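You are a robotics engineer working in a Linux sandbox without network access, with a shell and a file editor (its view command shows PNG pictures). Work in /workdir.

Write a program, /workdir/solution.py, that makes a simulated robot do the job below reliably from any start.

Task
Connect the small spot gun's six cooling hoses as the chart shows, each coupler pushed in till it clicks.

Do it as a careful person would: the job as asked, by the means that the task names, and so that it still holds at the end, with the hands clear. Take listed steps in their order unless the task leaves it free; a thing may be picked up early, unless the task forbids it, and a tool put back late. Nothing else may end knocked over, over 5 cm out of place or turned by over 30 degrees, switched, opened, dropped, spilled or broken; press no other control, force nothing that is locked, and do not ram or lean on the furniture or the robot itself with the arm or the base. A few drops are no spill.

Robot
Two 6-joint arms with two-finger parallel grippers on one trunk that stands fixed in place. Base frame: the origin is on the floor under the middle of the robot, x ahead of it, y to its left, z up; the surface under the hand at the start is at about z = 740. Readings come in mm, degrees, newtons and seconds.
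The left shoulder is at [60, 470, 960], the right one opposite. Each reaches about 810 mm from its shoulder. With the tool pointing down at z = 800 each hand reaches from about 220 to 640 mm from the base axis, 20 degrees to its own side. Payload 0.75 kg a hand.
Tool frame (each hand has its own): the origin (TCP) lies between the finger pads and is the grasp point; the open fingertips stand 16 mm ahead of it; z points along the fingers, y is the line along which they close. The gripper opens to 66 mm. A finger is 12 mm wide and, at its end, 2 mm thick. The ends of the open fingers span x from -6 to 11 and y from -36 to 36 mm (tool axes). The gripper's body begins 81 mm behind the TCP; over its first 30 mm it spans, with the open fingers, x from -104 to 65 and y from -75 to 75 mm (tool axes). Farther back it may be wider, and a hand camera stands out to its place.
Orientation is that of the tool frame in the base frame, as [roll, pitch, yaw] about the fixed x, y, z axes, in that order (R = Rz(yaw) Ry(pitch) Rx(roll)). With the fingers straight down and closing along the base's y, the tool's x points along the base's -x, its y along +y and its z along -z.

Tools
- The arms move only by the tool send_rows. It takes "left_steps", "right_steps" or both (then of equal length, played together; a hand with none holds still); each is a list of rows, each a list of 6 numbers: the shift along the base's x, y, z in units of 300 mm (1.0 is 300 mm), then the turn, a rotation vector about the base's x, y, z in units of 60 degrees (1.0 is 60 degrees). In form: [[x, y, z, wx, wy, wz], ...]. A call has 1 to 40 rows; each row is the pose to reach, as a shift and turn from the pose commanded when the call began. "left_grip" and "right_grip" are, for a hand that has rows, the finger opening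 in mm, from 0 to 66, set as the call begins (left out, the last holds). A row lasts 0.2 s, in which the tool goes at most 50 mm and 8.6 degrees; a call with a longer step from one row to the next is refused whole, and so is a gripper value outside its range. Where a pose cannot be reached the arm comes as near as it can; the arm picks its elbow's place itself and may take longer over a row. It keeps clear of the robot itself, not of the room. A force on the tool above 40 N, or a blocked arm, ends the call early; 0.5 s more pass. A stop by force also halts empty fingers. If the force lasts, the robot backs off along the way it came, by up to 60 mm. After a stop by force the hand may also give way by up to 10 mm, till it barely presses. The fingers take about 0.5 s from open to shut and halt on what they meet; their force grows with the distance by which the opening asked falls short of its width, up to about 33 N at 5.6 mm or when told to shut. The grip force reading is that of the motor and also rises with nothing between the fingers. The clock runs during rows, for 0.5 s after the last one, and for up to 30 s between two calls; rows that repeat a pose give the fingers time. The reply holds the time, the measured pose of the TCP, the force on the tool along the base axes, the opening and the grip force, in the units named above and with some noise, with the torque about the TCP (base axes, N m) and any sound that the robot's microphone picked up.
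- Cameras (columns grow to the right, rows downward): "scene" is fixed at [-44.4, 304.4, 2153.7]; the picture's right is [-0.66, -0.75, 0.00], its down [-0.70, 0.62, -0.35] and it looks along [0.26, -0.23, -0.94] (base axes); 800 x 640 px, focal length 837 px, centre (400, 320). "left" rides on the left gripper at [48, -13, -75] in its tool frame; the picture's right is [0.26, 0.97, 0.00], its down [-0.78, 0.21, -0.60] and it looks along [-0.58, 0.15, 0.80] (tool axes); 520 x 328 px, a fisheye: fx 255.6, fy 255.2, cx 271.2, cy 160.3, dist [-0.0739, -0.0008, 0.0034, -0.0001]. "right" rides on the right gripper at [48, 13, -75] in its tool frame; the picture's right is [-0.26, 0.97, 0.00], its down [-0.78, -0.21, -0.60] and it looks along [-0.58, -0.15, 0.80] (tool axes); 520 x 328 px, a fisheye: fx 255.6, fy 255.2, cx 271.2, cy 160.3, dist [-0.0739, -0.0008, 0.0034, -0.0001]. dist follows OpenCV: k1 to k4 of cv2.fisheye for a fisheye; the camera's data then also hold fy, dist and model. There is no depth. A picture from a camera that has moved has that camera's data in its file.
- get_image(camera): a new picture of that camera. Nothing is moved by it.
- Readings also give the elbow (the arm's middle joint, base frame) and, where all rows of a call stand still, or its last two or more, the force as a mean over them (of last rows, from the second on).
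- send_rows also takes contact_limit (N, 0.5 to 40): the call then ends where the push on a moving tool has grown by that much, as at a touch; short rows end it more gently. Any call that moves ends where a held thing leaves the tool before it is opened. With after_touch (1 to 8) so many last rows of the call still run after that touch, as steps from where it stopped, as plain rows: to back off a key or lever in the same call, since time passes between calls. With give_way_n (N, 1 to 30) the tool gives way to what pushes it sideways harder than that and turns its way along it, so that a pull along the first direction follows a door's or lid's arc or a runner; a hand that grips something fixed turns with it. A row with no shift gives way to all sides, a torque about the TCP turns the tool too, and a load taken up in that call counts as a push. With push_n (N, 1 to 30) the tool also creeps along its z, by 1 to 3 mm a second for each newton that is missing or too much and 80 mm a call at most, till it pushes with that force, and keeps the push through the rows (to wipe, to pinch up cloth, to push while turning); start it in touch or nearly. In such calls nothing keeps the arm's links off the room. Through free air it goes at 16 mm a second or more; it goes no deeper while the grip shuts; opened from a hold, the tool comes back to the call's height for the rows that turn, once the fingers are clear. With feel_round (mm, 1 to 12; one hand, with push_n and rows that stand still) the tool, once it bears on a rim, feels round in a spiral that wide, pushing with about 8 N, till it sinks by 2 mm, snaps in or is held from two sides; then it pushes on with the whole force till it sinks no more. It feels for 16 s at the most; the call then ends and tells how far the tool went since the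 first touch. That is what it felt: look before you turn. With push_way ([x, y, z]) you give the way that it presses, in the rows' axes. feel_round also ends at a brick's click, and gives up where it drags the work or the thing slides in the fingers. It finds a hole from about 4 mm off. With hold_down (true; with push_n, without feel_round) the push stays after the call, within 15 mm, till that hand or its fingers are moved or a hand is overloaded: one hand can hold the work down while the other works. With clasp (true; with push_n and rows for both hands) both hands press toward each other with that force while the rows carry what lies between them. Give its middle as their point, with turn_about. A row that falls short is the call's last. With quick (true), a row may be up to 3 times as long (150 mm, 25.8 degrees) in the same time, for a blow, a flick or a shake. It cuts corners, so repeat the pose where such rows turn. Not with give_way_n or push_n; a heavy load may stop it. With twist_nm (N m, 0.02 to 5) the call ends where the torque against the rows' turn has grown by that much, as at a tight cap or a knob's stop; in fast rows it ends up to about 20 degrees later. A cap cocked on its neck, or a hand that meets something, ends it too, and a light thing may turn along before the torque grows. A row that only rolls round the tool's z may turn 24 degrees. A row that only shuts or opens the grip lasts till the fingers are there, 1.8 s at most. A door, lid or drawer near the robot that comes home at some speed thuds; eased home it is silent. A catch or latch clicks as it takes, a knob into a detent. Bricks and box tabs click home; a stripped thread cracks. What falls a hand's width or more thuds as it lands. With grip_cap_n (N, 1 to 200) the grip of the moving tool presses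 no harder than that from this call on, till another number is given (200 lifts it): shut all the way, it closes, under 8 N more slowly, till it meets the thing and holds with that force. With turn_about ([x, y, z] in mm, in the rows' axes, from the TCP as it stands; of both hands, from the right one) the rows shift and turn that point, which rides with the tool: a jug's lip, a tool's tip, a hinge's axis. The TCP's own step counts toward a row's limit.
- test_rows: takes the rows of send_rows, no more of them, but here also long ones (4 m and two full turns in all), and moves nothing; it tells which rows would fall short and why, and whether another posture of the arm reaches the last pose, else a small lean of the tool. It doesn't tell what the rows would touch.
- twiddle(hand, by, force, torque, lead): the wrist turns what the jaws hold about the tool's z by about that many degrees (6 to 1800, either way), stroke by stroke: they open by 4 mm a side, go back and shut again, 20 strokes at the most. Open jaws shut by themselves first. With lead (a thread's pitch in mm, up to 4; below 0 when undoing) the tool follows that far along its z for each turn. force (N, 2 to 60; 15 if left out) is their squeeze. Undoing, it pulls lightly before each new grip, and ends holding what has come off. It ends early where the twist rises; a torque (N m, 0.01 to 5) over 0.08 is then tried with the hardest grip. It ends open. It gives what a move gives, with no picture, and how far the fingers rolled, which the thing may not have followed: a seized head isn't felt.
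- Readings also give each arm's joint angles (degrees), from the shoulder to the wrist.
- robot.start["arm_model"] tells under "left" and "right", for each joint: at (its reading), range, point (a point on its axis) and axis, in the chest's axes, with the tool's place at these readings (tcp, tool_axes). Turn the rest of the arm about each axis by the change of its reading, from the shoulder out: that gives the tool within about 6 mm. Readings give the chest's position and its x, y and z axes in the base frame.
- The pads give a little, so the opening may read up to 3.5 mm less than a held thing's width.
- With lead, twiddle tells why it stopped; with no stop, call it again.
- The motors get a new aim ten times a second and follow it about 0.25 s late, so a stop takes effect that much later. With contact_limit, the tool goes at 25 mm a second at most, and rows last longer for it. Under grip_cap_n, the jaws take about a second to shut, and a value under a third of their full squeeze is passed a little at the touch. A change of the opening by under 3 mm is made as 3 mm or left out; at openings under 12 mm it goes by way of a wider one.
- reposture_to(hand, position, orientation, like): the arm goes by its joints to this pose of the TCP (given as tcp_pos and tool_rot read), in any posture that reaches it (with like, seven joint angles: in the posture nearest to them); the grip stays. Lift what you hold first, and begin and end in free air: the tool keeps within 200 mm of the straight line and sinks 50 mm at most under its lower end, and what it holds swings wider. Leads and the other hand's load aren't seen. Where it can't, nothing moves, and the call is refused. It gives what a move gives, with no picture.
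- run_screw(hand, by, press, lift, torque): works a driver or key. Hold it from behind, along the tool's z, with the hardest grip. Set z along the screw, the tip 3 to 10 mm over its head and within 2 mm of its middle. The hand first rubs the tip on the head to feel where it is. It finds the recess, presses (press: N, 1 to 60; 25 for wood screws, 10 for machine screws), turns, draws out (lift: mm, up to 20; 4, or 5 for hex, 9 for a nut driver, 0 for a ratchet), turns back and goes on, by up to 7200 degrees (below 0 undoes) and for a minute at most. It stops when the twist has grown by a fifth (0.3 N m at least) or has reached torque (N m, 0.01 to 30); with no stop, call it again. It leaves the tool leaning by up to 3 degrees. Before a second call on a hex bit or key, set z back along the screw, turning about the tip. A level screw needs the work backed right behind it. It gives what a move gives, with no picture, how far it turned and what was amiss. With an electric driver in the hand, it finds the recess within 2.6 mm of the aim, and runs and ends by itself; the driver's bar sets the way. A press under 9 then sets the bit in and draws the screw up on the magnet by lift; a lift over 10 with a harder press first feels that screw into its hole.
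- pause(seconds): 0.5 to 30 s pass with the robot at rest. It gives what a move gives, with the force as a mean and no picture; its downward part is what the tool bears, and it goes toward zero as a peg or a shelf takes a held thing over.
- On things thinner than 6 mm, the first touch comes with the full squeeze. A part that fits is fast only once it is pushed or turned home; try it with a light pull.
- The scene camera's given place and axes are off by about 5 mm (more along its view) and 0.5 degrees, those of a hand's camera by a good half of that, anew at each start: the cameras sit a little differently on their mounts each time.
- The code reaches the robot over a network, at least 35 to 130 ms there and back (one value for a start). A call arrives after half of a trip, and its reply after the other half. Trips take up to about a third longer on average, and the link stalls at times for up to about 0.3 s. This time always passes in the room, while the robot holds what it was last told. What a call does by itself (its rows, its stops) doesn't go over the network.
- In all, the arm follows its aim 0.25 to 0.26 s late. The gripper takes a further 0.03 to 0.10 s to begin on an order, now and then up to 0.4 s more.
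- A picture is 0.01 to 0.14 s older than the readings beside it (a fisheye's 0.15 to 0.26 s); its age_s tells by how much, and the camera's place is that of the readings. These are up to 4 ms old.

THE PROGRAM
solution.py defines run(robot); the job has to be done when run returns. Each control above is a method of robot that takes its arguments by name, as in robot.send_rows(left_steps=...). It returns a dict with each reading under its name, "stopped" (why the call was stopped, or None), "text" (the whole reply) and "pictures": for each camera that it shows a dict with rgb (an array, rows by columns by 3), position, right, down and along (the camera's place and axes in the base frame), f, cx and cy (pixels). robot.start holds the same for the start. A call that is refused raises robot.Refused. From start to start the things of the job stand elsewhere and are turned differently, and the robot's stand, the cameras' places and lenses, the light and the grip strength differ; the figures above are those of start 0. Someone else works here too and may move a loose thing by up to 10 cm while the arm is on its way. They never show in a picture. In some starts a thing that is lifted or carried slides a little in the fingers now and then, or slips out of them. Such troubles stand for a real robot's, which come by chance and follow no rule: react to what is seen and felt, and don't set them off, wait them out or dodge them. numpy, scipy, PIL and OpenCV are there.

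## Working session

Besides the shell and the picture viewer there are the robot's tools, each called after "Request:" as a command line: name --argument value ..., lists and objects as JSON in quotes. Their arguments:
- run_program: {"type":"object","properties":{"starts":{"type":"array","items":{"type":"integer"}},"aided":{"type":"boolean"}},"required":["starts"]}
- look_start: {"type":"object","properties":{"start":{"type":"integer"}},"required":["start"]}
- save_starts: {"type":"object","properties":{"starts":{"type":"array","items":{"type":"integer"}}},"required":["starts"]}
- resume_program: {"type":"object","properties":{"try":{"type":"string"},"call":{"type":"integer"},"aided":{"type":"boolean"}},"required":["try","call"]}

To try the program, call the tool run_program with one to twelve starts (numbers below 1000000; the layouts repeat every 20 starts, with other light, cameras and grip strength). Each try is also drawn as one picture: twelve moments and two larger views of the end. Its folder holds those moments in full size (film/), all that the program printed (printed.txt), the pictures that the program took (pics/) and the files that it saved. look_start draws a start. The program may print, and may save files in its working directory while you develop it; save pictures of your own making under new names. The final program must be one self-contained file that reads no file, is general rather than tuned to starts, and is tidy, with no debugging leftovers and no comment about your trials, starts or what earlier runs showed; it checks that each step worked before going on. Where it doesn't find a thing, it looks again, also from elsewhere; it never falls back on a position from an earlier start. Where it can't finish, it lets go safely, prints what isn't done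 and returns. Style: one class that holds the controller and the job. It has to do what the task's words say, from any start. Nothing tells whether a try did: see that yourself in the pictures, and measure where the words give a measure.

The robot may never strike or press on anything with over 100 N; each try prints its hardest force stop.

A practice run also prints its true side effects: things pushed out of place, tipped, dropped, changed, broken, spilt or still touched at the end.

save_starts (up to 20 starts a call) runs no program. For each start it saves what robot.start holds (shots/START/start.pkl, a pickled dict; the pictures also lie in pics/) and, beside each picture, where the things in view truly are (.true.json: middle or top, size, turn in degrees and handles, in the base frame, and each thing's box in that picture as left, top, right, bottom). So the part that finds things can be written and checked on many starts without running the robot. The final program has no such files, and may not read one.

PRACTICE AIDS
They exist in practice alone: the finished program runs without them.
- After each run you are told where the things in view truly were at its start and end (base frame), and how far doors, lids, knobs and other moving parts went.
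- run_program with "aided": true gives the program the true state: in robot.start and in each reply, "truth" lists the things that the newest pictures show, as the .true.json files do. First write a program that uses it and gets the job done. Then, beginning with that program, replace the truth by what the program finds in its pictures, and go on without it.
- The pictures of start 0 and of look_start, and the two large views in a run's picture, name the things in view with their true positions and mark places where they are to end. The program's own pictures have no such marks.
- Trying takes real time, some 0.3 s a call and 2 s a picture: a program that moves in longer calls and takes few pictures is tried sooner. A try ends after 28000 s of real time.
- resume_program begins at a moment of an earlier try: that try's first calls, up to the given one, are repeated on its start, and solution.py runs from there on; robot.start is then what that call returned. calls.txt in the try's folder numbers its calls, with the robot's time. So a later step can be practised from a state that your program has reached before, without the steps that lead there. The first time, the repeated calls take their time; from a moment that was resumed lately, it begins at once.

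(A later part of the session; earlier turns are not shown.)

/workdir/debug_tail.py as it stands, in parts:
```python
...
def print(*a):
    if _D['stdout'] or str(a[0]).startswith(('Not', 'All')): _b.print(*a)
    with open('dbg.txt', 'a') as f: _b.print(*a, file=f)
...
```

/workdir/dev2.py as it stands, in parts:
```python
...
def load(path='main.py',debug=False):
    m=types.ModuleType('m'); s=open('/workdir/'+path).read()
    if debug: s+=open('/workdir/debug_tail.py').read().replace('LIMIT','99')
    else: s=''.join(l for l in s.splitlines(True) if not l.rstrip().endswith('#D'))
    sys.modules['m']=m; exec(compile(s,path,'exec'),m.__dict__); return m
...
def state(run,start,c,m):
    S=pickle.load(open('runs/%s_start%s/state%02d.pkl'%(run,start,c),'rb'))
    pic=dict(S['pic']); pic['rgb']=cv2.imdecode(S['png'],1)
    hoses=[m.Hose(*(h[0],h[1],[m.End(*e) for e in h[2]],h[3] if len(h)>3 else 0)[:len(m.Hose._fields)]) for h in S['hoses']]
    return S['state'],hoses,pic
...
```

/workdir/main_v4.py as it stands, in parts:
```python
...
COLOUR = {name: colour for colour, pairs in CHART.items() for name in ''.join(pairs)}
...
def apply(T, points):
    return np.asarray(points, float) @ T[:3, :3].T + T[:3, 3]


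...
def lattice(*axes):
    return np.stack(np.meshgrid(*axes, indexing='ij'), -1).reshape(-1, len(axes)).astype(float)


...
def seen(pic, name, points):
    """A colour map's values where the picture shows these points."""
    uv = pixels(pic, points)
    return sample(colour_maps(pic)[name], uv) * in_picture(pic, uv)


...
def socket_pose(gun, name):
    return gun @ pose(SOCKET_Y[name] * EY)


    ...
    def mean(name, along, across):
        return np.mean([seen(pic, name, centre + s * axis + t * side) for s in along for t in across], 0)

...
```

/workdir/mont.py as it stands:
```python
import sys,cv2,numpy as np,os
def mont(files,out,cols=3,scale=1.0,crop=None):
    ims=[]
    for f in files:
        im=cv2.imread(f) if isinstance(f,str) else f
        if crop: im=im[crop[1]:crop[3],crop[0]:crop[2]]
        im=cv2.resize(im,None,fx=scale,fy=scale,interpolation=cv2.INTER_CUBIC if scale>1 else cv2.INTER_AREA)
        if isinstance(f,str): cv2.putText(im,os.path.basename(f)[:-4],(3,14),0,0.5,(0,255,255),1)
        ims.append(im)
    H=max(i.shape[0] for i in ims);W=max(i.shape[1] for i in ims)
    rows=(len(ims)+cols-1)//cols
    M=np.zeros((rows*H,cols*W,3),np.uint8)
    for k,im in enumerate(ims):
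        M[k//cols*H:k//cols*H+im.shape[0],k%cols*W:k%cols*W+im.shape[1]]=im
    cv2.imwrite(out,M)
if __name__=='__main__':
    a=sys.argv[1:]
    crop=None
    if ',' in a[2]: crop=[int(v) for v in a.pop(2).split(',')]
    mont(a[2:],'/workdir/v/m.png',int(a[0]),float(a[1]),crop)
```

```bash
cd /workdir && sed -n 800,1260p main.py; cat debug_tail.py; cat build.py
```

```text
        return fix @ socket

    def locate_gun(self):
        for _ in range(3):
            gun, score = find_gun(self.picture('scene'))
            print('gun', gun[:3, 3], bearing(gun[:3, 0]), score)  #D
            if score > .4:
                self.gun = gun
                return True
        return False

    def calibrate(self, hand):
        """Finds the camera's true place by the fingertips, and the gun as this hand sees it."""
        frames = []
        for name in ('B1A' if hand == 'left' else 'CD6'):
            socket = socket_pose(self.gun, name)
            view = socket @ pose([-95, 0, 35]) @ holding(20)
            for place in (pose(-60 * EX) @ raised(view, TRAVEL_Z), raised(view, TRAVEL_Z), view):
                self.go(hand, place, opening=66)
                self.grip(hand, 66)
                pic, tool = self.picture(hand), self.tool(hand)
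                frames.append(pic['rgb'])
            edges = finger_edges(self.reading[hand + '_width'])
            silhouette = dict(pic, rgb=np.maximum.reduce(frames))
            fingers, _, support = fit(silhouette, tool, lambda T: edges, [2.5, 2.5, 3.5, .01, .01, .01])
            DEBUG_FIT(silhouette, fingers, edges, support)  #D
            print(hand, 'fingers', apply(inv(tool), fingers[:3, 3]), support.mean().round(2))  #D
            if support.mean() < .6:
                continue
            self.camera_shift[hand] -= apply(inv(tool), fingers[:3, 3])
            pic['position'] += (tool - fingers)[:3, 3]
            found, count = fit_socket(pic, socket, name, self.plugged, None, [10, 10, 8, 3, 3, 4])
            print(hand, 'socket', (found - socket)[:3, 3], rotvec(found), count.round())  #D
            if count > 70:
                self.true_up(hand, name, found)
                self.offset[hand] = self.gun_offset[hand]
                return True
        return False

    def survey(self):
        """Traces all hoses in a new picture of the scene. A free end that may be another hose's counts as unseen."""
        self.scene = self.picture('scene')
        blank_gun(self.scene, self.gun)
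        known, self.hoses = self.hoses, []
        for colour in CHART:
            readings = trace_hoses(self.scene, colour, self.gun, self.plugged, known)
            least, hoses = readings[0]
            for hose in hoses:
                seat, end = hose.ends
                rivals = [other for cost, others in readings if cost < least + 6 for other in others
                          if seat.socket and other.ends[0].socket == seat.socket]
                if any(norm(other.shape[-1] - hose.shape[-1]) > 15 for other in rivals):
                    end = end._replace(score=0)
                self.hoses.append(hose._replace(ends=[seat, end]))
            DEBUG_READINGS(self, colour, readings)  #D

    # Planning

    def posture(self, hand, tools):
        """The joint angles that will bring the tool to these poses."""
        return joints_at(self.shoulder[hand], tools @ inv(self.gun_skew[hand]))

    def clearances(self, tools):
        """How clear the gripper stays of the gun with its seated couplers, and of the deck, on its way to these poses."""
        hover = hovering(tools)
        points = np.concatenate([gripper_points(tools, GRASP_OPENING), gripper_points(hover, LOOK_OPENING),
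                                 gripper_points(pose(35 * EZ) @ hover, LOOK_OPENING)], -2)
        seats = [((-55, 0), (SOCKET_Y[name] - 8, SOCKET_Y[name] + 8), (-8, 8)) for name in self.plugged]
        return (box_distance(apply(inv(self.gun), points), GUN_BOXES + seats).min(-1),
                box_distance(points + np.mean(list(self.offset.values()), 0), [DECK]).min(-1))

    def pick_costs(self, tools, crowd):
        """What it costs each hand to come down to these poses."""
        gun, deck = self.clearances(tools)
        costs = excess(12, gun) + 10 * excess(2, gun) + .6 * excess(10, deck) + 10 * excess(0, deck)
        fingers = gripper_points(tools, GRASP_OPENING - 3)[..., :45, :]
        gaps = crowd.query(fingers, distance_upper_bound=10)[0].reshape(costs.shape + (5, 9)).min(-1)
        costs = costs + np.minimum(excess(9, gaps) / 6, 1) @ [16, 7, 3, 3, 3]
        high = raised(hovering(tools), TRAVEL_Z)
        costs = np.stack([costs + np.maximum(strain(self.posture(hand, tools)), strain(self.posture(hand, high)))
                          for hand in HANDS], -1)
        for hand, place in self.failures:
            near = norm(tools[..., :2, 3] + FINGER_TIP[2] * tools[..., :2, 2] - place[:2], axis=-1) < 24
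            costs += near[..., None] * [22 if other == hand else 12 for other in HANDS]
        return costs

    def grip_costs(self, grips):
        """Upright grips are preferred; after failures, chance varies the choice."""
        tilts, leans, _ = np.transpose(grips)
        return .1 * abs(tilts - 20) + .01 * leans ** 2 + self.rng.random(len(grips)) * 4 * min(len(self.failures), 3)

    def approach(self, name, roll):
        """Poses of a coupler above and before its socket, and pressed home."""
        places = [[-TIP - 24, 0, CARRY_Z - SOCKET_Z], [-TIP - 24, 0, 14], [SEATED + 8, 0, 0]]
        return socket_pose(self.gun, name) @ pose(places) @ rolled(roll)

    def arrival(self, hand, name, tilt):
        """Cost and roll of a hand's best way to work at a socket; rolling toward its shoulder lengthens its reach."""
        outward = 1 if hand == 'left' else -1
        hemmed = any(SOCKET_Y[other] - SOCKET_Y[name] == 36 * outward for other in self.plugged)
        rolls = np.array([0, 8, 16] + [24] * (not hemmed)) * -outward
        q = self.posture(hand, np.array([self.approach(name, roll) for roll in rolls]) @ holding(tilt))
        costs = strain(q).max(1) + .3 * excess(52, q[:, -1, 2]) + (.3 if hemmed else .12) * abs(rolls)
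        return costs.min(), rolls[costs.argmin()]

    def plug_costs(self, couplers, yaws, names, grips, crowd):
        """What it costs to plug lying couplers, by coupler, grip, hand and socket; yaws are their windings."""
        tools = taking(couplers, grips)
        coiled = np.stack([abs(tool_yaw(self.shoulder[hand], tools) - yaws[..., None]) > 180 for hand in HANDS], -1)
        arrivals = [[[self.arrival(hand, name, grip[0])[0] for name in names] for hand in HANDS] for grip in grips]
        return (self.pick_costs(tools, crowd) + 45 * coiled + self.grip_costs(grips)[:, None])[..., None] + arrivals

    def outlook(self, shapes, seat, names, crowd):
        """How hard the last end of each foreseen shape will be to plug, allowing for errors of foresight."""
        errors = np.array([[14, 14, 10], [-14, 14, -10], [14, -14, -10], [-14, -14, 10]])
        yaws = winding(shapes, seat, names[0])[:, None] + errors[:, 2]
        couplers = level_pose(shapes[:, None, -1] + errors * [1, 1, 0], yaws)
        costs = self.plug_costs(couplers, yaws, names, [(20, lean, 0) for lean in (0, -18, 18)], crowd)
        return 25 * np.log1p(costs.min((2, 3, 4)) / 25).mean(1)

    def disorder(self, shapes):
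        """Cost of foreseen shapes that are sharply bent or stray from the table before the gun."""
        x, y, _ = np.moveaxis(apply(inv(self.gun), shapes), -1, 0)
        stray = excess(TABLE_EDGE_X + 20, x.min(1)) + excess(y.max(1), TABLE_EDGE_Y - 10) + excess(-520, y.min(1))
        return .3 * stray + 15 * excess((np.radians(np.diff(link_yaws(shapes))) ** 2).sum(1), 1)

    def grasp(self, hand, hose, thing, on_hose, grip, crowd):
        """How to take a thing, draw it clear of the gun and of a hose that covers its tip, and lift it."""
        covered = not on_hose and crowd.query(apply(thing, [18 * EX, TIP * EX]))[0].min() < 9
        x, back = apply(inv(self.gun), thing[:3, 3])[0], pose(-35 * covered * EX)
        leaning = thing @ rolled(grip[1])
        way_out = [leaning @ pose(10 * EZ), pose(-excess(x, -45) * EX + 12 * EZ) @ leaning @ back,
                   raised(pose(-excess(x, -70) * EX) @ thing @ back, CARRY_Z)]
        return Grasp(hand, hose.colour, leaning, on_hose, holding(*grip, on_hose), np.array(way_out))

    def plug_plans(self, hose, names, crowd):
        """Plans that plug a hose's last end, the cheapest first. A first end should leave the second easy to plug."""
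        seat, end = hose.ends[0].socket, hose.ends[1]
        yaw = winding(hose.shape, seat, names[0])
        costs = self.plug_costs(end.pose, np.array(yaw), names, PLUG_GRIPS, crowd) + 150 * excess(.6, end.score)
        for k, name in enumerate([] if seat else names):
            out = self.grasp(None, hose, end.pose, False, PLUG_GRIPS[0], crowd).way_out[-1]
            places = [end.pose, out, *socket_pose(self.gun, name) @ pose([(SEATED - 38) * EX, SEATED * EX])]
            ways = np.array([[[*T[:2, 3], spin]] for T, spin in zip(places, (0, 0, -yaw, -yaw))])
            shapes = dragged(hose, [LINKS], ways, False)[:, ::-1]
            costs[..., k] += np.minimum(self.outlook(shapes, name, [PARTNER[name]], crowd), 25) + self.disorder(shapes)
        for i in np.argsort(costs, None)[:20]:
            g, h, k = np.unravel_index(i, costs.shape)
            yield Plan(costs[g, h, k], self.grasp(HANDS[h], hose, end.pose, False, PLUG_GRIPS[g], crowd), names[k],
                       self.arrival(HANDS[h], names[k], PLUG_GRIPS[g][0])[1])

    def shift_plans(self, hose, names, crowd, trials=1200):
        """Plans that take a hose somewhere and lay it so that its last end can be plugged, the cheapest first."""
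        seat, end = hose.ends[0].socket, hose.ends[1]
        places = np.r_[2:LINKS - 1, LINKS]
        things = np.array([*level_pose(hose.shape[2:-2], bearing(hose.shape[3:-1] - hose.shape[1:-3])), end.pose])
        tools = np.array([*taking(things[:-1], SHIFT_GRIPS, True), taking(end.pose, SHIFT_GRIPS)])
        x, y, z = apply(inv(self.gun), things[:, :3, 3]).T
        unsure = 200 * ((x < TABLE_EDGE_X + 3) | (y > TABLE_EDGE_Y + 8) | (z > LYING_Z + 2 - SOCKET_Z))
        unsure[-1] += 60 * (end.score < .4)
        picks = self.pick_costs(tools, crowd) + self.grip_costs(SHIFT_GRIPS)[:, None] + unsure[:, None, None]
        odds = np.exp((picks.min() - picks) / 8 + (picks.min(1, keepdims=True) - picks) / 3)
        odds[-1] *= 4
        p, g, h = np.unravel_index(self.rng.choice(odds.size, trials, p=odds.ravel() / odds.sum()), odds.shape)

        moves = self.rng.normal(size=(trials, 3)) * [70, 80, 35]
        goals = level_pose(things[p, :3, 3] + moves * [1, 1, 0], bearing(things[p, :3, 0]) + moves[:, 2])
        laying = goals @ np.array([holding(tilt, 0, flip) for tilt, _, flip in SHIFT_GRIPS])[g]
        shoulders = np.array([self.shoulder[hand] for hand in HANDS])[h]
        spins = tool_yaw(shoulders, laying) - tool_yaw(shoulders, tools[p, g])
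        taut = excess(norm(goals[:, :3, 3] - hose.shape[0], axis=1), .9 * places[p] * HOSE_LENGTH / 18) * bool(seat)
        costs = (picks[p, g, h] + .5 * self.pick_costs(laying, crowd)[np.arange(trials), h] + 2 * taut
                 + 200 * (abs(spins - moves[:, 2]) > 90) + .03 * norm(moves, axis=1))

        good = np.argsort(costs)[:trials // 2]
        start = things[p[good], :3, 3] * [1, 1, 0]
        ways = np.array([start, start - excess(x[p[good], None], -70) * EX, start + moves[good]])
        shapes = dragged(hose, places[p[good]], ways, True)
        moved = norm(shapes[:, -1] - hose.shape[-1], axis=1)
        costs = (costs[good] + self.outlook(shapes, seat, names, crowd) + self.disorder(shapes) + .02 * moved
                 + excess(50, moved) * (.3 + 2 * excess(.6, end.score)) + (20 if seat else 45) + 8 * self.shifts)
        for i, cost in zip(good[np.argsort(costs)], np.sort(costs)[:20]):
            grasp = self.grasp(HANDS[h[i]], hose, things[p[i]], places[p[i]] < LINKS, SHIFT_GRIPS[g[i]], crowd)
            yield Plan(cost, grasp, None, goals[i])

    def feasible(self, plan):
        grasp = plan.grasp
        tool = grasp.thing @ grasp.held
        onward = self.approach(plan.socket, plan.goal) if plan.socket else [raised(plan.goal, CARRY_Z), plan.goal]
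        way = [self.parking(grasp.hand), raised(hovering(tool), TRAVEL_Z), hovering(tool), tool,
               *np.concatenate([grasp.way_out, onward]) @ grasp.held]
        q = self.posture(grasp.hand, route(self.shoulder[grasp.hand], way))
        return (((JOINT_RANGE[0] < q) & (q < JOINT_RANGE[1])).all() and abs(np.diff(q, axis=0)).max() < 40
                and np.min(self.clearances(np.array([tool] if plan.socket else [tool, way[-1]]))) > 0)

    def free_ends(self):
        """Each unplugged end as the last of its hose, with the sockets open to it and a cost that sets the order.

        A hose that is half done comes first, then those nearest to the gun, which later loops would cover.
        """
        for hose in self.hoses:
            seat, others = hose.ends[0].socket, [other for other in self.hoses if other is not hose]
            pairs = [pair for pair in CHART[hose.colour] if not set(pair) & set(self.plugged)]
            if seat and PARTNER[seat] not in self.plugged:
                yield -100, hose, [PARTNER[seat]], others
            elif pairs and not seat:
                gaps = np.maximum(-apply(inv(self.gun), hose.shape)[:, 0], 0)
                delay = np.interp(gaps, (0, 45, 130, 300), (0, 100, 170, 205)).mean()
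                for turned in (hose, Hose(hose.colour, hose.shape[::-1], hose.ends[::-1])):
                    yield delay, turned, [pair[int(turned.shape[-1, 1] < turned.shape[0, 1])] for pair in pairs], others

    def best_plan(self):
        ends, best = sorted(self.free_ends(), key=lambda end: end[0]), None
        for plans, least in ((self.plug_plans, 0), (self.shift_plans, 22)):
            for delay, hose, names, others in ends:
                if best is None or delay + least * (1 if hose.ends[0].socket else 2.2) < best.cost:
                    plan = next(filter(self.feasible, plans(hose, names, crowd_of(others))), None)
                    DEBUG_OPTION(self, delay, hose, plan)  #D
                    if plan and (best is None or delay + plan.cost < best.cost):
                        best = plan._replace(cost=delay + plan.cost)
        return best

    # Handling

    def take(self, hand, tool, on_hose):
        """Comes down on a thing, narrowing the fingers so that they slip in beside it; tells how far it fell short."""
        for height, opening in ((7, None), (2, 14 if on_hose else 21), (0, None), (0, None)):
            self.go(hand, tool @ pose(-height * EZ), opening=opening, stride=10)
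            miss = apply(inv(tool), self.tool(hand)[:3, 3])
            print('   at', miss, self.reading[hand + '_ft_force'])  #D
            if not height and miss[2] > -1.2:
                break
        return -miss[2]

    def pick(self, grasp, firmly):
        """Takes hold of the thing and lifts it; tells whether it is held."""
        hand, centre, on_hose = grasp.hand, grasp.thing[:3, 3], grasp.on_hose
        self.skew[hand] = pose(rotation=turn(rotvec(self.gun_skew[hand]) * EZ))
        hover = hovering(pose(self.offset[hand]) @ grasp.thing @ grasp.held)
        if not self.go(hand, raised(hover, TRAVEL_Z), hover, opening=LOOK_OPENING):
            return False
        pic = self.picture(hand)
        offset, match = register(self.scene, pic, centre, self.offset[hand])
        doubts = ([.1, 3, 3, .01, 1, 8], [.1, 2, 3, .01, 1, 4]) if on_hose else ([4, 3, 5, .01, 3, 5], [2, 2, 3, .01, 2, 3])
        thing, share = fit_thing(pic, pose(offset) @ grasp.thing, grasp.colour, on_hose, doubts[0])
        print('  hover: reg', offset, round(match, 2), 'fit', thing[:3, 3] - centre, rotvec(inv(grasp.thing) @ thing), round(share, 2))  #D
        if match < .45 or share < .35:
            return False
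        self.go(hand, thing @ grasp.held @ pose(-20 * EZ), opening=GRASP_OPENING, stride=15)
        thing, share = fit_thing(self.picture(hand), thing, grasp.colour, on_hose, doubts[1])
        print('  near: fit', thing[:3, 3] - centre, rotvec(inv(grasp.thing) @ thing), round(share, 2))  #D
        if share < .35:
            return False
        self.offset[hand] = (self.offset[hand] + thing[:3, 3] - centre) / 2
        if self.take(hand, thing @ grasp.held, on_hose) > 4 and firmly:
            return False
        self.grip(hand, 0, grip_cap_n=15 if on_hose else 200)
        print('  width', self.reading[hand + '_width'], self.reading[hand + '_finger_force'])  #D
        if self.holds(grasp):
            shift = pose((self.tool(hand) - grasp.thing @ grasp.held)[:3, 3])
            self.go(hand, *shift @ grasp.way_out @ grasp.held, stride=15)
        return self.holds(grasp)

    def holds(self, grasp):
        low, high = (3, 11) if grasp.on_hose else (12.5, 18.5)
        return low < self.reading[grasp.hand + '_width'] < high

    def lay_down(self, grasp, goal):
        goal = pose(self.offset[grasp.hand] + 4 * EZ) @ goal
        for height, stride in ((CARRY_Z - 30, 20), (goal[2, 3] + 12, 15), (0, 8)):
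            self.go(grasp.hand, raised(goal, height) @ grasp.held, stride=stride)

    def sight(self, grasp, name, held, doubt):
        """The tool's pose in the held coupler's frame, or None if coupler or socket aren't seen as they should be."""
        hand = grasp.hand
        pic, tool = self.picture(hand), self.tool(hand)
        play = np.array([3, 1, 3, .01, 5, 2]) * min(doubt / 3, 1)
        coupler, share = fit_thing(pic, tool @ inv(held), grasp.colour, False, play)
        socket, count = fit_socket(pic, self.socket(hand, name), name, self.plugged, coupler, [doubt] * 3 + [doubt / 4] * 3)
        slip = grasp.held @ inv(tool) @ coupler
        print('  sight: slip', slip[:3, 3], rotvec(slip), round(share, 2), 'socket', (socket - socket_pose(self.gun, name))[:3, 3], rotvec(socket), round(count), 'tip', apply(inv(socket) @ coupler, TIP * EX))  #D
        firm = self.holds(grasp) and abs(slip[0, 3]) < 6 and abs(slip[2, 3]) < 5 and norm(rotvec(slip)) < 14
        if not firm or share < .35 or count < 25:
            return None
        self.true_up(hand, name, socket)
        return inv(coupler) @ tool

    def socket(self, hand, name):
        """A socket's pose as this hand finds it."""
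        return pose(self.gun_offset[hand]) @ socket_pose(self.gun, name)

    def aim(self, hand, name, held, tip):
        """The tool's pose that lines the coupler up with the socket, its tip at that place of the socket's frame."""
        socket, axes = self.socket(hand, name), (self.tool(hand) @ inv(held))[:3, :3]
        lined_up = turn(np.degrees(np.cross(axes[:, 0], socket[:3, 0]))) @ axes
        return pose(apply(socket, tip - TIP * EX), lined_up) @ held

    def push_in(self, hand, name, held, aside=(0, 0, 0)):
        """Feeds the coupler into the bore in small steps, then pushes till it clicks; tells how deep its tip is."""
        def tip():
            return apply(inv(self.socket(hand, name)) @ self.tool(hand) @ inv(held), TIP * EX)

        def ahead(step):
            return self.aim(hand, name, held, (tip()[0] + step) * EX + aside)

        for _ in range(12):
            if tip()[0] < 0:
                self.go(hand, ahead(3), gain=.85)
                print('   tip', tip(), self.reading[hand + '_ft_force'])  #D
        sag = self.sag(hand)
        for force, least_depth in PUSHES:
            if self.snapped or not least_depth < tip()[0] < 24:
                break
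            if not self.press(hand, ahead(2.5), held, sag, force):
                sag = np.zeros(6)
            print('   press', force, tip(), self.reading[hand + '_ft_force'], 'STOP' * bool(self.reading['stopped']), 'SNAP' * self.snapped)  #D
        self.press(hand, self.tool(hand), held, sag, 0)
        return tip()[0]

    def push_home(self, grasp, name, roll):
        """Takes fresh holds of a coupler that sticks in its socket and pushes again; tells whether it is still there."""
        hand, grasp = grasp.hand, grasp._replace(held=holding(20))
        for _ in range(3):
            self.let_go(hand)
            guess = self.socket(hand, name) @ pose((SEATED - 3) * EX) @ rolled(roll)
            self.go(hand, guess @ grasp.held @ pose(-30 * EZ), stride=12)
            coupler, share = fit_thing(self.picture(hand), guess, grasp.colour, False, [4, 3, 3, .01, 3, 3])
            print('  lodged', (inv(guess) @ coupler)[:3, 3], round(share, 2))  #D
            if share < .35:
                return False
            self.take(hand, coupler @ grasp.held, False)
            self.grip(hand, 0)
            held = self.sight(grasp, name, grasp.held, 3)
            if held is not None:
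                self.push_in(hand, name, held)
            if self.snapped:
                break
        return True

    def plug(self, grasp, name, roll):
        """Carries the held coupler to its socket and pushes it in; tells whether it sits there."""
        hand, self.snapped = grasp.hand, False
        self.skew[hand] = self.gun_skew[hand]
        self.go(hand, *pose(self.gun_offset[hand]) @ self.approach(name, roll)[:2] @ grasp.held, stride=20)
        held = self.sight(grasp, name, grasp.held, 6) if self.holds(grasp) else None
        for aside in ([0, 0, 0], [0, 0, 0], [0, 0, 0], [0, 0, 1.2], [0, 1.2, 0], [0, -1.2, 0], [0, 0, -1.2]):
            if held is None:
                break
            for gap in (19, 14):
                self.go(hand, self.aim(hand, name, held, -gap * EX), stride=12)
            held = self.sight(grasp, name, held, 2)
            if held is not None:
                depth = self.push_in(hand, name, held, aside)
                if self.snapped or depth > 8:
                    return self.snapped or self.push_home(grasp, name, roll)
                for gap in (8, 24):
                    self.go(hand, self.aim(hand, name, held, -gap * EX), stride=6)
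                held = self.sight(grasp, name, held, 4)
        return False

    def carry_out(self, plan):
        """Tells whether the plan worked."""
        grasp, name = plan.grasp, plan.socket
        if not self.pick(grasp, firmly=bool(name)):
            return False
        if not name:
            self.lay_down(grasp, plan.goal)
            self.shifts += 1
            return True
        if self.plug(grasp, name, plan.goal):
            self.plugged.append(name)
            self.clicked += [name] * self.snapped
            self.shifts, self.failures = 0, []
            return True
        if self.holds(grasp):
            self.go(grasp.hand, self.approach(name, plan.goal)[0] @ grasp.held, grasp.way_out[-1] @ grasp.held)
            self.lay_down(grasp, pose(-12 * EZ) @ grasp.way_out[1])
        return False

    def run(self):
        for hand in HANDS:
            self.park(hand)
        if not self.locate_gun():
            print('Nothing is connected: the gun was not found.')
            return
        for hand in HANDS:
            ready = self.calibrate(hand)
            self.park(hand)
            if not ready:
                print(f'Nothing is connected: the {hand} hand did not see the sockets.')
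                return
        for _ in range(60):
            self.survey()
            if len(self.plugged) == len(SOCKET_Y):
                break
            plan = self.best_plan()
            DEBUG_PLAN(self, plan)  #D
            if plan:
                if not self.carry_out(plan):
                    self.failures.append((plan.grasp.hand, plan.grasp.thing[:3, 3]))
                    print('  FAILED')  #D
                self.let_go(plan.grasp.hand)
                self.park(plan.grasp.hand)
        left = ['-'.join(sorted(pair)) for pairs in CHART.values() for pair in pairs if not set(pair) <= set(self.clicked)]
        print('Not connected: ' + ', '.join(left) if left else 'All six hoses are connected.')


def run(robot):
    HoseFitter(robot).run()


# ---- development only
import time as _time, pickle as _pickle, os as _os, builtins as _b
np.set_printoptions(precision=1, suppress=True, linewidth=220)
_D = dict(n=0, log=[], t0=_time.time(), cycle=0, ims=[], limit=LIMIT, stdout=False)
def print(*a):
    if _D['stdout'] or str(a[0]).startswith(('Not', 'All')): _b.print(*a)
    with open('dbg.txt', 'a') as f: _b.print(*a, file=f)
def DEBUG_FIT(pic, T, edges, support):
    if 'dbg' not in pic:
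        pic['dbg'] = cv2.resize(pic['rgb'][..., ::-1], None, fx=2, fy=2, interpolation=cv2.INTER_CUBIC)
        _D['n'] += 1; pic['dbgn'] = _D['n']
    for p, g in zip(pixels(pic, apply(T, edges.points)), support):
        if abs(p).max() < 3000: cv2.circle(pic['dbg'], tuple((p * 2 + .5).round().astype(int).tolist()), 1, (0, 255, 0) if g > .3 else (255, 0, 255), -1)
    cv2.imwrite('f%02d_%03d.jpg' % (_D['cycle'], pic['dbgn']), pic['dbg'])
def DEBUG_SEND(s, hand):
    r = s.reading
    _D['log'].append((_D['cycle'], hand, s.command[hand], s.side[hand], {k: v for k, v in r.items() if k not in ('pictures', 'truth')}))
    odd = [l for l in r['text'].split('\n') if not l.startswith(('left_', 'right_', 'left j', 'right j', 'chest', 't:', 'stops so', 'heard: snap', 'Waits')) and l.strip()]
    if odd: print('   !!', r['t'], hand, [l[-75:] if 'reach' in l else l[:85] for l in odd])
def DEBUG_READINGS(s, colour, readings):
    print(' ', colour, [round(c) for c, _ in readings[:4]], [[e.socket or (tuple(e.pose[:2, 3].round().astype(int).tolist()), round(float(e.score), 2)) for e in h.ends] for h in s.hoses if h.colour == colour])
    if colour == 'red': _top(s, None)
def DEBUG_TRACE(ends, options):
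    if _D.get('trace'):
        print('   ends', [(k, e.socket or (*e.pose[:2, 3].round().astype(int).tolist(), round(bearing(e.pose[:3, 0])), round(float(e.score), 2))) for k, e in enumerate(ends)])
        print('   opts', [(round(c), *j) for c, j, _ in options[:12]])
def _desc(plan):
    if not plan: return 'none'
    g = plan.grasp
    return '%.0f %s %s (%.0f,%.0f) yaw %.0f %s tilt %.0f lean %.0f %s-> %s %s' % (plan.cost, g.hand, g.colour, *g.thing[:2, 3], bearing(g.thing[:3, 0]), 'hose' if g.on_hose else 'end', np.degrees(np.arccos(min(-g.held[2, 2], 1))), np.degrees(np.arcsin(g.thing[2, 1])), 'flip ' * int(g.held[1, 1] < 0), plan.socket or '~', plan.goal if plan.socket else '(%.0f,%.0f) yaw %.0f' % (*plan.goal[:2, 3], bearing(plan.goal[:3, 0])))
def DEBUG_OPTION(s, delay, hose, plan):
    print('    option %.0f' % delay, hose.shape[-1, :2].round(), _desc(plan))
    if plan: _D[id(plan.grasp)] = hose, plan.grasp
def _foresee(s, plan):
    hose = _D[id(plan.grasp)][0]; g = plan.grasp; k = norm(hose.shape - g.thing[:3, 3], axis=1).argmin(); yaw = bearing(g.thing[:3, 0])
    if plan.socket:
        spin = -winding(hose.shape, hose.ends[0].socket, plan.socket); P = socket_pose(s.gun, plan.socket)
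        w = [(g.thing, 0), (g.way_out[-1], 0), (P @ pose(-53 * EX), spin), (P @ pose(-15 * EX), spin)]
    else: w = [(g.thing, 0), (g.way_out[-1], 0), (plan.goal, wrap(bearing(plan.goal[:3, 0]) - yaw))]
    return dragged(hose, [k], np.array([[[*T[:2, 3], a]] for T, a in w]), not plan.socket)[0]
def _top(s, plan):
    S = .8; x1 = s.gun[0, 3] + 70; y1 = s.gun[1, 3] + 420; p = s.scene; c = p['position']
    xs = x1 - np.arange(int(420 * S)) / S; ys = y1 - np.arange(int(1000 * S)) / S
    o = sample(p['rgb'], pixels(p, lattice(xs, ys, [LYING_Z]))).reshape(len(xs), len(ys), 3)[..., ::-1].copy()
    def uv(P):
        P = np.atleast_2d(P); P = c + (P - c) * ((LYING_Z - c[2]) / (P[:, 2] - c[2]))[:, None]
        return np.column_stack([(y1 - P[:, 1]) * S, (x1 - P[:, 0]) * S])
    for k, h in enumerate(s.hoses):
        col = [(0, 255, 255), (0, 255, 0), (255, 255, 255)][k % 3]
        cv2.polylines(o, [(uv(h.shape) * 16).astype(np.int32)], False, col, 1, cv2.LINE_AA, 4)
        for e in h.ends: cv2.circle(o, tuple(uv(e.pose[:3, 3])[0].astype(int).tolist()), 10 if e.score else 15, col if e.score else (0, 0, 0), 1, cv2.LINE_AA)
    lab = '%d' % (_D['cycle'] + 1)
    if plan:
        a = uv(plan.grasp.thing[:3, 3])[0].astype(int).tolist()
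        b = uv((socket_pose(s.gun, plan.socket) if plan.socket else plan.goal)[:3, 3])[0].astype(int).tolist()
        cv2.arrowedLine(o, a, b, (255, 0, 255), 1, cv2.LINE_AA, tipLength=.05); lab += ' %s %s' % (plan.grasp.hand, plan.socket)
        for q in uv(_foresee(s, plan)): cv2.circle(o, tuple(q.astype(int).tolist()), 2, (255, 0, 255), -1)
    cv2.putText(o, lab, (3, 330), 0, .6, (0, 255, 255), 2)
    cv2.imwrite('top%02d.jpg' % (_D['cycle'] + 1), o)
    state = {k: v for k, v in s.__dict__.items() if k not in ('robot', 'reading', 'scene', 'hoses', 'picture')}
    _pickle.dump(dict(log=_D['log']), open('log.pkl', 'wb'))
    _pickle.dump(dict(state=state, t=s.reading['t'], hoses=[(h.colour, h.shape, [tuple(e) for e in h.ends]) for h in s.hoses], pic={k: v for k, v in p.items() if isinstance(k, str) and k not in ('maps', 'rgb', 'dbg')}, png=cv2.imencode('.png', p['rgb'])[1]), open('state%02d.pkl' % (_D['cycle'] + 1), 'wb'))
def DEBUG_PLAN(s, plan):
    _top(s, plan); _D['cycle'] += 1
    print('== %d t=%.0f real=%.0f' % (_D['cycle'], s.reading['t'], _time.time() - _D['t0']), _desc(plan))
    if _D['cycle'] > _D['limit']: raise _Done
class _Done(Exception): pass
def run(robot):
    try: HoseFitter(robot).run()
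    except _Done: _b.print('cycle limit')
import sys,re
s=open('/workdir/main.py').read()
if sys.argv[1]=='final':
    s=''.join(l for l in s.splitlines(True) if not l.rstrip().endswith('#D'))
else:
    s+=open('/workdir/debug_tail.py').read().replace('LIMIT',sys.argv[1])
open('/workdir/solution.py','w').write(s)
```

```bash
cd /workdir && cat t26.py; echo ------; cat dev2.py; echo ------; cat rt.py; echo -----; cat rv.py; echo -----; cat t24.py; echo ----; cat summ.py; echo; diff <(sed -n '/^def trace_hoses/,/^# The hand/p' main_v4.py) /dev/null | head -70
```

```text
from crop import *
from numpy.linalg import norm
from scipy.spatial import KDTree
def rough(pic,hose,other):
    line=m.resample(hose.shape,250); near=KDTree(m.resample(other.shape,250)[:,:2]).query(line[1:,:2])[0]<7
    side=m.heading(m.bearing(np.gradient(line,axis=0))+90)
    v=m.sample(pic['rgb'].astype(np.float32),m.pixels(pic,line+np.array([-2,0,2])[:,None,None]*side))
    return norm(np.diff(v,axis=1),axis=-1).mean(0)[near].sum(),near.sum(),line[1:][near]
ims=[]
for run,s,c in [('022',s,1) for s in range(12)]+[('022',s,3) for s in (1,2,4,5,6,7,8,9)]:
    st,H,p=state(run,s,c,m); H=[h for h in H if not h.ends[0].socket]
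    for i,a in enumerate(H):
        for b in H[:i]:
            ra,n,P=rough(p,a,b); rb,n2,_=rough(p,b,a)
            if n>3 and n2>3:
                C=P[len(P)//2]; S=4; xs=C[0]+25-np.arange(50*S)/S; ys=C[1]+45-np.arange(90*S)/S
                uv=m.pixels(p,m.lattice(xs,ys,[m.HOSE_Z])).reshape(len(xs),len(ys),2).astype(np.float32)
                o=cv2.remap(p['rgb'],uv,None,cv2.INTER_CUBIC)[...,::-1].copy()
                t=a if ra<rb else b; L=m.resample(t.shape,100); L=L[norm(L-C,axis=1)>28]
                for q in L: cv2.circle(o,(int((C[1]+45-q[1])*S),int((C[0]+25-q[0])*S)),2,(0,255,255),-1)
                cv2.putText(o,'%s/%d %.0f %.0f'%(s,c,min(ra,rb),max(ra,rb)),(3,16),0,.55,(0,0,0),2); ims.append(o)
print(len(ims)); mont(ims[:45],'v/m.png',5)
------
import re,glob,json,pickle,sys,os,types,numpy as np,cv2
def load(path='main.py',debug=False):
    m=types.ModuleType('m'); s=open('/workdir/'+path).read()
    if debug: s+=open('/workdir/debug_tail.py').read().replace('LIMIT','99')
    else: s=''.join(l for l in s.splitlines(True) if not l.rstrip().endswith('#D'))
    sys.modules['m']=m; exec(compile(s,path,'exec'),m.__dict__); return m
def loadpic(f):
    d=json.load(open(f[:-4]+'.json')); d={k:(np.array(v,float) if isinstance(v,list) else v) for k,v in d.items()}
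    d['rgb']=cv2.imread(f)[...,::-1].copy(); return d
def nums(s): return [float(x) for x in re.findall(r'-?\d+\.?\d*',s)]
def state(run,start,c,m):
    S=pickle.load(open('runs/%s_start%s/state%02d.pkl'%(run,start,c),'rb'))
    pic=dict(S['pic']); pic['rgb']=cv2.imdecode(S['png'],1)
    hoses=[m.Hose(*(h[0],h[1],[m.End(*e) for e in h[2]],h[3] if len(h)>3 else 0)[:len(m.Hose._fields)]) for h in S['hoses']]
    return S['state'],hoses,pic
def events(d):
    "hand pictures with their debug lines"
    T=open(d+'/dbg.txt').read(); files=[f for f in sorted(glob.glob(d+'/pics/*.png')) if 'scene' not in f and '/000_' not in f]
    ev=[]
    for c in T.split('\n== ')[1:]:
        h=c.split('\n')[0]
        for l in c.split('\n'):
            if l.startswith(('  hover','  near','  sight','  lodged')): ev.append((int(h.split()[0]),h,l))
    return [(f,)+e for f,e in zip(files[len(files)-len(ev):],ev)]
------
# re-trace saved states:  rt.py RUN [starts]
from dev2 import *
from numpy.linalg import norm
from multiprocessing import Pool
import time
m=load(); run=sys.argv[1]
def key(h): return frozenset(e.socket or (tuple((e.pose[:2,3]).round().astype(int).tolist()) if e.score else None) for e in h.ends)
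def work(s):
    known=[];out=[]
    for f in sorted(glob.glob('runs/%s_start%s/state*.pkl'%(run,s))):
        c=int(f[-6:-4]); st,old,pic=state(run,s,c,m); t=time.time(); m.blank_gun(pic,st['gun']); new=[]; R={}
        for colour in m.CHART:
            r=m.trace_hoses(pic,colour,st['gun'],st['plugged'],known); new+=r[0][1]; R[colour]=[(t_,[(h.colour,h.shape,[tuple(e) for e in h.ends],h.doubt) for h in hs]) for t_,hs in r[:8]]
        known=new; out.append((s,c,R,[key(h) for h in new if key(h) not in map(key,old)],time.time()-t))
    return out
if __name__=='__main__':
    starts=sys.argv[2:] or [d.split('start')[-1] for d in glob.glob('runs/%s_start*'%run)]
    with Pool(2) as p: O=sum(p.map(work,starts,1),[])
    pickle.dump(O,open('tmp/rt%s.pkl'%run,'wb')); print(len(O),np.mean([o[-1] for o in O]))
-----
# list / view re-traces: rv.py RUN [start/cycle ...]
from crop import *
from numpy.linalg import norm
run=sys.argv[1]; O=pickle.load(open('tmp/rt%s.pkl'%run,'rb'))
def desc(h): return '%s%s'%([e[2] or (*e[0][:2,3].round().astype(int).tolist(),round(float(e[1]),1)) for e in h[2]],np.round(h[3]).astype(int).tolist())
if len(sys.argv)==2:
    last=None
    for s,c,R,diff,t in O:
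        for colour,r in R.items():
            bad=[h for h in r[0][1] if np.atleast_1d(h[3])[0]>22 or np.atleast_1d(h[3])[-1]>12 or any(e[1]==0 for e in h[2])]
            d=[k for k in diff if any(frozenset(e[2] or (tuple(e[0][:2,3].round().astype(int).tolist()) if e[1] else None) for e in h[2])==k for h in r[0][1])]
            line=' '.join(desc(h) for h in r[0][1])
            if (bad or d): print('%s/%d'%(s,c),colour[0],'D'*len(d),[round(x[0]) for x in r[:2]],line.replace(', ',','))
else:
    ims=[]
    for a in sys.argv[2:]:
        s,c=a.split('/'); c=int(c); o=top(run,s,c,1.0,(380,900)); st,_,p=state(run,s,c,m); g=st['gun']; cam=p['position']
        R=[x for x in O if x[0]==s and x[1]==c][0][2]
        def uv(P):
            P=np.atleast_2d(P); P=cam+(P-cam)*((m.LYING_Z-cam[2])/(P[:,2]-cam[2]))[:,None]; return np.column_stack([g[1,3]+380-P[:,1],g[0,3]+50-P[:,0]])
        for r in R.values():
            for k,h in enumerate(r[0][1]):
                col=[(0,255,255),(0,255,0),(255,255,255)][k]
                cv2.polylines(o,[(uv(h[1])*16).astype(np.int32)],False,col,1,cv2.LINE_AA,4)
                for e in h[2]: cv2.circle(o,tuple(uv(e[0][:3,3])[0].astype(int).tolist()),12,col if e[1] else (0,0,0),1,cv2.LINE_AA)
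        ims.append(o)
    mont(ims,'v/m.png',2)
-----
import pickle,numpy as np,sys
O=pickle.load(open('tmp/rt%s.pkl'%sys.argv[1],'rb'))
for kind in (0,1,2):
    rows=[(h[3][0],h[3][1],s,c,h) for s,c,R,diff,t in O for r in R.values() for h in r[0][1] if sum(bool(e[2]) for e in h[2])==kind]
    print(kind,len(rows),np.percentile([r[0] for r in rows],[10,50,75,90,97,100]).round(),np.percentile([r[1] for r in rows],[50,75,90,97,100]))
    if kind<2: print('  ',' '.join('%s/%d%s:%d+%d%s'%(s,c,h[0][0],a,b,'?'*int(h[2][1][1]==0)) for a,b,s,c,h in rows if a+b>22 or h[2][1][1]==0))
print([(s,c,diff) for s,c,R,diff,t in O if diff])
print('astray',[(s,c) for s,c,R,diff,t in O for r in R.values() for h in r[0][1] if h[2][0][2] and h[2][1][2] and h[2][0][2]+h[2][1][2] not in 'A1A 2C2 3E3 B4B 5D5 6F6'])
----
import sys,re,glob,os
for d in sorted(glob.glob('runs/%s_start*'%sys.argv[1]),key=lambda d:int(d.split('start')[-1])):
    if len(sys.argv)>2 and d.split('start')[-1] not in sys.argv[2:]: continue
    out=[];T=open(d+'/dbg.txt').read()
    for c in T.split('\n== ')[1:]:
        h=c.split('\n')[0];n=h.split()[0]
        m=re.search(r"real=\d+ (-?\d+) (.)\w+ (.)\w+ \((-?\d+),(-?\d+)\) yaw \S+ (\w+) .*-> (\S+)",h)
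        if not m: out.append(n+':none');continue
        s='%s:%s%s%s>%s'%(n,m[2].upper(),m[3],'h'*(m[6]=='hose'),m[7])
        k=len(re.findall('press 1 ',c));s+='x%d'%k if k>1 else ''
        for key,f in (('lodged','L'),("robot's b",'b'),('thud','t'),('blocked','B'),('REFUSED','R')): s+=('!'+f)*(key in c)
        if 'force on' in c.split('sight')[0]: s+='!f'
        if 'FAILED' in c:
            s+='['+('left' if 'left the tool' in c else 'plug' if k else 'sight' if 'sight' in c else 'grip' if 'width' in c else 'short' if ' at [' in c else 'look' if 'hover' in c else 'reach')+']'
        out.append(s)
    print(d.split('_')[-1],'OK' if 'All six' in T else 'FAIL',' '.join(out))

1,38d0
< def trace_hoses(pic, colour, gun, plugged, known):
<     """The likeliest ways to read the picture as the hoses of that colour, best first: cost and hoses.
< 
<     A hose is the likelier for lying where one of the known hoses lay.
<     """
<     ends = [End(socket_pose(gun, name) @ pose(SEATED * EX), 1, name) for name in plugged if COLOUR[name] == colour]
<     seats = [end.socket for end in ends]
<     ends += find_couplers(pic, colour, ends)
<     courses = [follow(pic, colour, end) for end in ends]
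<     options = []
<     for i, j in itertools.combinations_with_replacement(range(len(ends)), 2):
<         a, b = ends[i].socket, ends[j].socket
<         if (b == PARTNER[a]) if a and PARTNER[a] in seats else (i == j or not b):
<             if i == j:
<                 cost, path = courses[i][-1].cost[0] + 6, course(courses[i], 0)
<             else:
<                 cost, path = join(courses[i], courses[j], 5 + 6 * (bool(a) + bool(b)))
<             joined = sorted({i, j})
<             hose = hose_from(colour, [ends[k] for k in joined], path)
<             moved = min((norm(hose.shape - old.shape[::way], axis=1).max() for old in known for way in (1, -1)), default=99)
<             options.append((cost - sum(30 * (ends[k].score - .4) for k in joined) - 5 * (moved < 18), joined, hose))
<     options = sorted(options, key=lambda option: option[0])[:40]
<     lines = [resample(hose.shape, 2 * LINKS)[:, :2] for *_, hose in options]
<     trees = [KDTree(resample(line, 200)) for line in lines]
<     shared = np.array([[(tree.query(line)[0] < 4).sum() for line in lines] for tree in trees])
<     readings = []
<     for count in range(len(CHART[colour]) + 1):
<         for chosen in itertools.combinations(range(len(options)), count):
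<             used = [j for k in chosen for j in options[k][1]]
<             if len(set(used)) == len(used):
<                 overlap = sum(.7 * shared[pair] + 3 * excess(shared[pair], 24) for pair in itertools.combinations(chosen, 2))
<                 missing = 90 * (len(CHART[colour]) - count) + 100 * len(set(range(len(seats))) - set(used))
<                 readings.append((sum(options[k][0] for k in chosen) + overlap + missing, chosen))
<     DEBUG_TRACE(ends, options)  #D
<     return [(total, [options[k][2] for k in chosen]) for total, chosen in sorted(readings)[:30]]
< 
< 
< # The hand cameras' view
```

```bash
cd /workdir && python3 summ.py 022 5 10 | cut -c1-200; cat crop.py; ls runs | tail -14; df -h /workdir | tail -1
```

```text
start5 FAIL 1:Rr>F!L[plug] 2:Lr>B 3:Rr>4 4:Lr>5 5:Lrh>~[look] 6:Lrh>~!t!f 7:Lrh>~[look] 8:Lrh>~ 9:Lrh>~!f 10:Lrh>~[look] 11:Lrh>~!f 12:Lrh>~[look] 13:Lrh>~[look] 14:Lrh>~[look] 15:Lrh>~[look] 16:Lrh>~
start10 FAIL 1:Rr>~ 2:Rr>F 3:Lr>6[short] 4:Rrh>~ 5:Lr>6 6:Lr>5 7:Lr>~ 8:Lr>D 9:Lb>3 10:Rb>E 11:Lr>B[sight] 12:Lb>A 13:Lb>1[sight] 14:Lbh>~ 15:Lb>1 16:Lb>2 17:Rb>C 18:none 19:none 20:none 21:none 22:no
from dev2 import *
from mont import mont
m=load('main.py')
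def top(run,start,c,S=1.1,box=(420,1000)):
    st,hoses,p=state(run,start,c,m); g=st['gun']
    xs=g[0,3]+50-np.arange(int(box[0]*S))/S; ys=g[1,3]+380-np.arange(int(box[1]*S))/S
    uv=m.pixels(p,m.lattice(xs,ys,[m.LYING_Z])).reshape(len(xs),len(ys),2).astype(np.float32)
    o=cv2.remap(p['rgb'],uv,None,cv2.INTER_CUBIC)[...,::-1].copy()
    cv2.putText(o,'%s/%s'%(start,c),(3,20),0,.6,(0,255,255),2); return o
if __name__=='__main__':
    run=sys.argv[1]; L=[a.split('/') for a in sys.argv[2:]]
    mont([top(run,a,int(b),1.0,(400,900)) for a,b in L],'v/m.png',2)
020_start5
021_start5
022_start0
022_start1
022_start10
022_start11
022_start2
022_start3
022_start4
022_start5
022_start6
022_start7
022_start8
022_start9
/dev/vda        252G  3.2G   78G   4% /
```

```bash
cd /workdir && cat t25.py; python3 t25.py 022 | cut -c1-220 | head -60; cat > t27.py <<'E'
from dev2 import *
m=load('main_v4.py')
P=[];U=[]
for d in sorted(glob.glob('runs/022_start*')):
    s=d.split('start')[-1]
    for f in sorted(glob.glob(d+'/state*.pkl'))[::2]:
        c=int(f[-6:-4]); st,H,p=state('022',s,c,m)
        for name in m.SOCKET_Y:
            v=m.seen(p,m.COLOUR[name],m.apply(m.socket_pose(st['gun'],name),m.lattice((-26,-22,-18,-14),(-5,0,5),[0]))).mean()
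            (P if name in st['plugged'] else U).append((round(float(v),2),s,c,name))
print(sorted(P)[:12]); print(np.percentile([u[0] for u in U],[50,75,90,97,100]))
E
python3 t27.py; grep -h -B8 "width" runs/022_start*/dbg.txt | grep "width" | awk '{print $2}' | sort -n | uniq -c | awk '{printf "%s:%s ",$2,$1}'
```

```text
from dev2 import *
run=sys.argv[1]
for kind in ('hose','end'):
  rows=[]
  for d in sorted(glob.glob('runs/%s_start*'%run)):
    T=open(d+'/dbg.txt').read(); zs=[nums(l)[2] for c in T.split('\n== ')[1:] if ' end ' in c.split('\n')[0] for l in c.split('\n') if l.startswith('  near')]
    for c in T.split('\n== ')[1:]:
        h=c.split('\n')[0]; L=c.split('\n')
        if ' %s '%kind not in h or '   at' not in c: continue
        hov=nums([l for l in L if l.startswith('  hover')][0]); near=nums([l for l in L if l.startswith('  near')][0]); at=[nums(l) for l in L if l.startswith('   at')]
        rows.append((d.split('start')[-1]+'/'+h.split()[0],hov[6],near[2],np.median(zs),near[6],[a[2] for a in at],at[-1][5],re.findall(r'width (\S+)',c)[:1]))
  if kind=='hose':
    for r in rows: print('%s hover z %.1f near z %.1f (ends %.1f) share %.2f'%r[:5],*r[5:])
  else: print(len(rows),[(r[0],r[5],r[6]) for r in rows if r[6]>14])
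0/2 hover z -2.9 near z -6.3 (ends -3.8) share 0.58 [-6.9, -4.1, -4.0, -4.0] 18.7 ['6.7']
0/9 hover z -4.4 near z 0.3 (ends -3.8) share 0.89 [-7.2, 0.2, -0.6] 3.1 ['4.0']
0/14 hover z -7.1 near z -10.1 (ends -3.8) share 1.00 [-11.2, -10.6, -10.9, -10.9] 6.2 ['6.9']
1/21 hover z -2.0 near z 0.4 (ends -2.3) share 0.94 [-7.5, -2.7, -0.0] 6.9 ['5.4']
10/4 hover z 0.3 near z 5.0 (ends -3.1) share 0.83 [-7.5, -2.4, -2.2, -1.7] 3.2 ['6.4']
10/14 hover z -2.3 near z -4.4 (ends -3.1) share 0.67 [-7.1, -2.1, -0.9] 5.0 ['6.2']
11/4 hover z -3.9 near z -8.6 (ends -5.2) share 1.00 [-10.1, -9.5, -10.0, -9.4] 27.8 ['6.7']
11/6 hover z -7.9 near z -6.6 (ends -5.2) share 1.00 [-8.2, -7.4, -7.2, -7.2] 2.7 ['6.1']
11/10 hover z 1.4 near z 1.1 (ends -5.2) share 0.50 [-5.3, -3.2, 0.3] 5.2 ['6.3']
2/1 hover z -0.9 near z -0.7 (ends -4.2) share 0.50 [-5.7, -1.5, -1.2] 7.1 ['6.3']
2/13 hover z -5.0 near z -9.1 (ends -4.2) share 0.86 [-10.4, -8.6, -8.8, -8.6] 23.1 ['6.3']
2/14 hover z -9.2 near z -12.5 (ends -4.2) share 1.00 [-12.1, -11.9, -11.7, -12.1] 5.0 ['6.3']
3/11 hover z -4.7 near z -6.3 (ends -4.0) share 0.72 [-8.1, -6.6, -6.1, -5.7] 23.6 ['6.5']
4/12 hover z -2.4 near z -2.8 (ends -4.4) share 0.39 [-6.0, -1.0, -0.3] 4.4 ['6.6']
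4/15 hover z -6.5 near z -5.2 (ends -4.4) share 1.00 [-6.4, -1.5, -0.3] 5.7 ['5.7']
4/22 hover z -5.5 near z -9.1 (ends -4.4) share 0.56 [-7.8, -6.1, -5.7, -6.0] 1.6 ['6.9']
5/6 hover z -3.6 near z -1.1 (ends -5.1) share 0.50 [-7.9, -2.5, -2.1, -1.6] 14.1 ['5.6']
5/8 hover z 3.9 near z 1.9 (ends -5.1) share 0.50 [-6.0, -3.7, -2.9, -2.5] 11.4 ['6.6']
5/9 hover z 0.9 near z 0.9 (ends -5.1) share 0.47 [-7.2, -4.9, -4.5, -4.0] 22.2 ['3.5']
5/11 hover z 0.9 near z 1.6 (ends -5.1) share 0.40 [-8.0, -1.7, -0.6] 5.3 ['3.8']
5/24 hover z -3.7 near z -0.5 (ends -5.1) share 0.39 [-7.3, -3.4, -0.3] 5.3 ['3.1']
5/29 hover z -2.0 near z -1.2 (ends -5.1) share 0.50 [-7.4, -2.1, 0.4] 4.0 ['0.0']
5/31 hover z -1.8 near z -0.0 (ends -5.1) share 0.50 [-9.1, -5.9, -5.8, -5.6] 21.5 ['0.0']
5/34 hover z -0.7 near z -0.5 (ends -5.1) share 0.50 [-7.5, -1.4, -0.9] 7.1 ['0.0']
6/10 hover z -0.1 near z -0.8 (ends -3.1) share 0.39 [-6.6, -1.3, 0.1] 4.7 ['6.9']
6/14 hover z -4.6 near z -7.6 (ends -3.1) share 0.78 [-7.2, -5.4, -5.2, -5.4] 3.2 ['6.6']
7/4 hover z -4.0 near z -4.7 (ends -2.8) share 0.44 [-6.3, -2.4, -1.7, -1.6] 13.9 ['6.2']
7/9 hover z -1.4 near z -0.0 (ends -2.8) share 0.83 [-7.1, -2.3, 0.1] 4.2 ['5.9']
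7/14 hover z -4.5 near z -4.8 (ends -2.8) share 0.39 [-6.7, -1.1, -0.3] 4.7 ['6.7']
7/16 hover z -4.8 near z -4.6 (ends -2.8) share 0.50 [-7.2, -3.3, -3.0, -2.9] 9.3 ['9.5']
8/2 hover z -1.9 near z -3.5 (ends -3.3) share 0.42 [-6.5, -2.9, -2.3, -1.8] 14.6 ['6.8']
8/8 hover z -1.6 near z 3.8 (ends -3.3) share 0.54 [-6.9, -2.9, -0.6] 6.6 ['6.1']
8/12 hover z -5.1 near z -3.5 (ends -3.3) share 0.58 [-7.9, -4.4, -4.0, -3.7] 17.8 ['11.8']
8/13 hover z 1.7 near z 5.2 (ends -3.3) share 0.47 [-8.4, -2.6, -1.0] 6.3 ['6.1']
8/16 hover z -6.7 near z -6.2 (ends -3.3) share 0.86 [-9.2, -2.9, -2.6, -2.5] 15.2 ['5.3']
8/20 hover z 2.8 near z 4.6 (ends -3.3) share 0.69 [-6.9, -1.4, -0.0] 5.3 ['12.9']
8/25 hover z -1.8 near z 1.4 (ends -3.3) share 0.89 [-6.9, -1.3, 0.8] 4.5 ['5.3']
168 [('0/4', [-7.2, -2.7, -1.7, -1.6], 18.6), ('10/3', [-9.6, -7.9, -6.8, -6.4], 23.2), ('11/3', [-16.3, -13.1, -15.0, -13.5], 34.2), ('11/9', [-8.2, -7.1, -6.1, -5.9], 25.1), ('3/4', [-9.8, -4.3, -4.0, -3.7], 15.7), ('3
[(0.8, '5', 31, 'B'), (0.81, '5', 33, 'B'), (0.82, '5', 25, 'B'), (0.82, '5', 27, 'B'), (0.82, '5', 29, 'B'), (0.85, '5', 35, 'B'), (0.86, '4', 23, 'A'), (0.87, '4', 21, 'A'), (0.89, '10', 15, 'A'), (0.89, '4', 17, 'B'), (0.89, '4', 19, 'B'), (0.9, '10', 13, 'A')]
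[0.     0.     0.     0.0598 0.44  ]
0.0:4 3.1:1 3.5:1 3.8:1 4.0:1 5.3:2 5.4:1 5.6:1 5.7:1 5.9:1 6.1:3 6.2:2 6.3:4 6.4:1 6.5:1 6.6:3 6.7:3 6.8:1 6.9:3 9.5:1 11.8:1 12.9:1 15.4:25 15.5:72 15.6:53 15.7:4 15.8:1 18.8:1 21.6:1 
```

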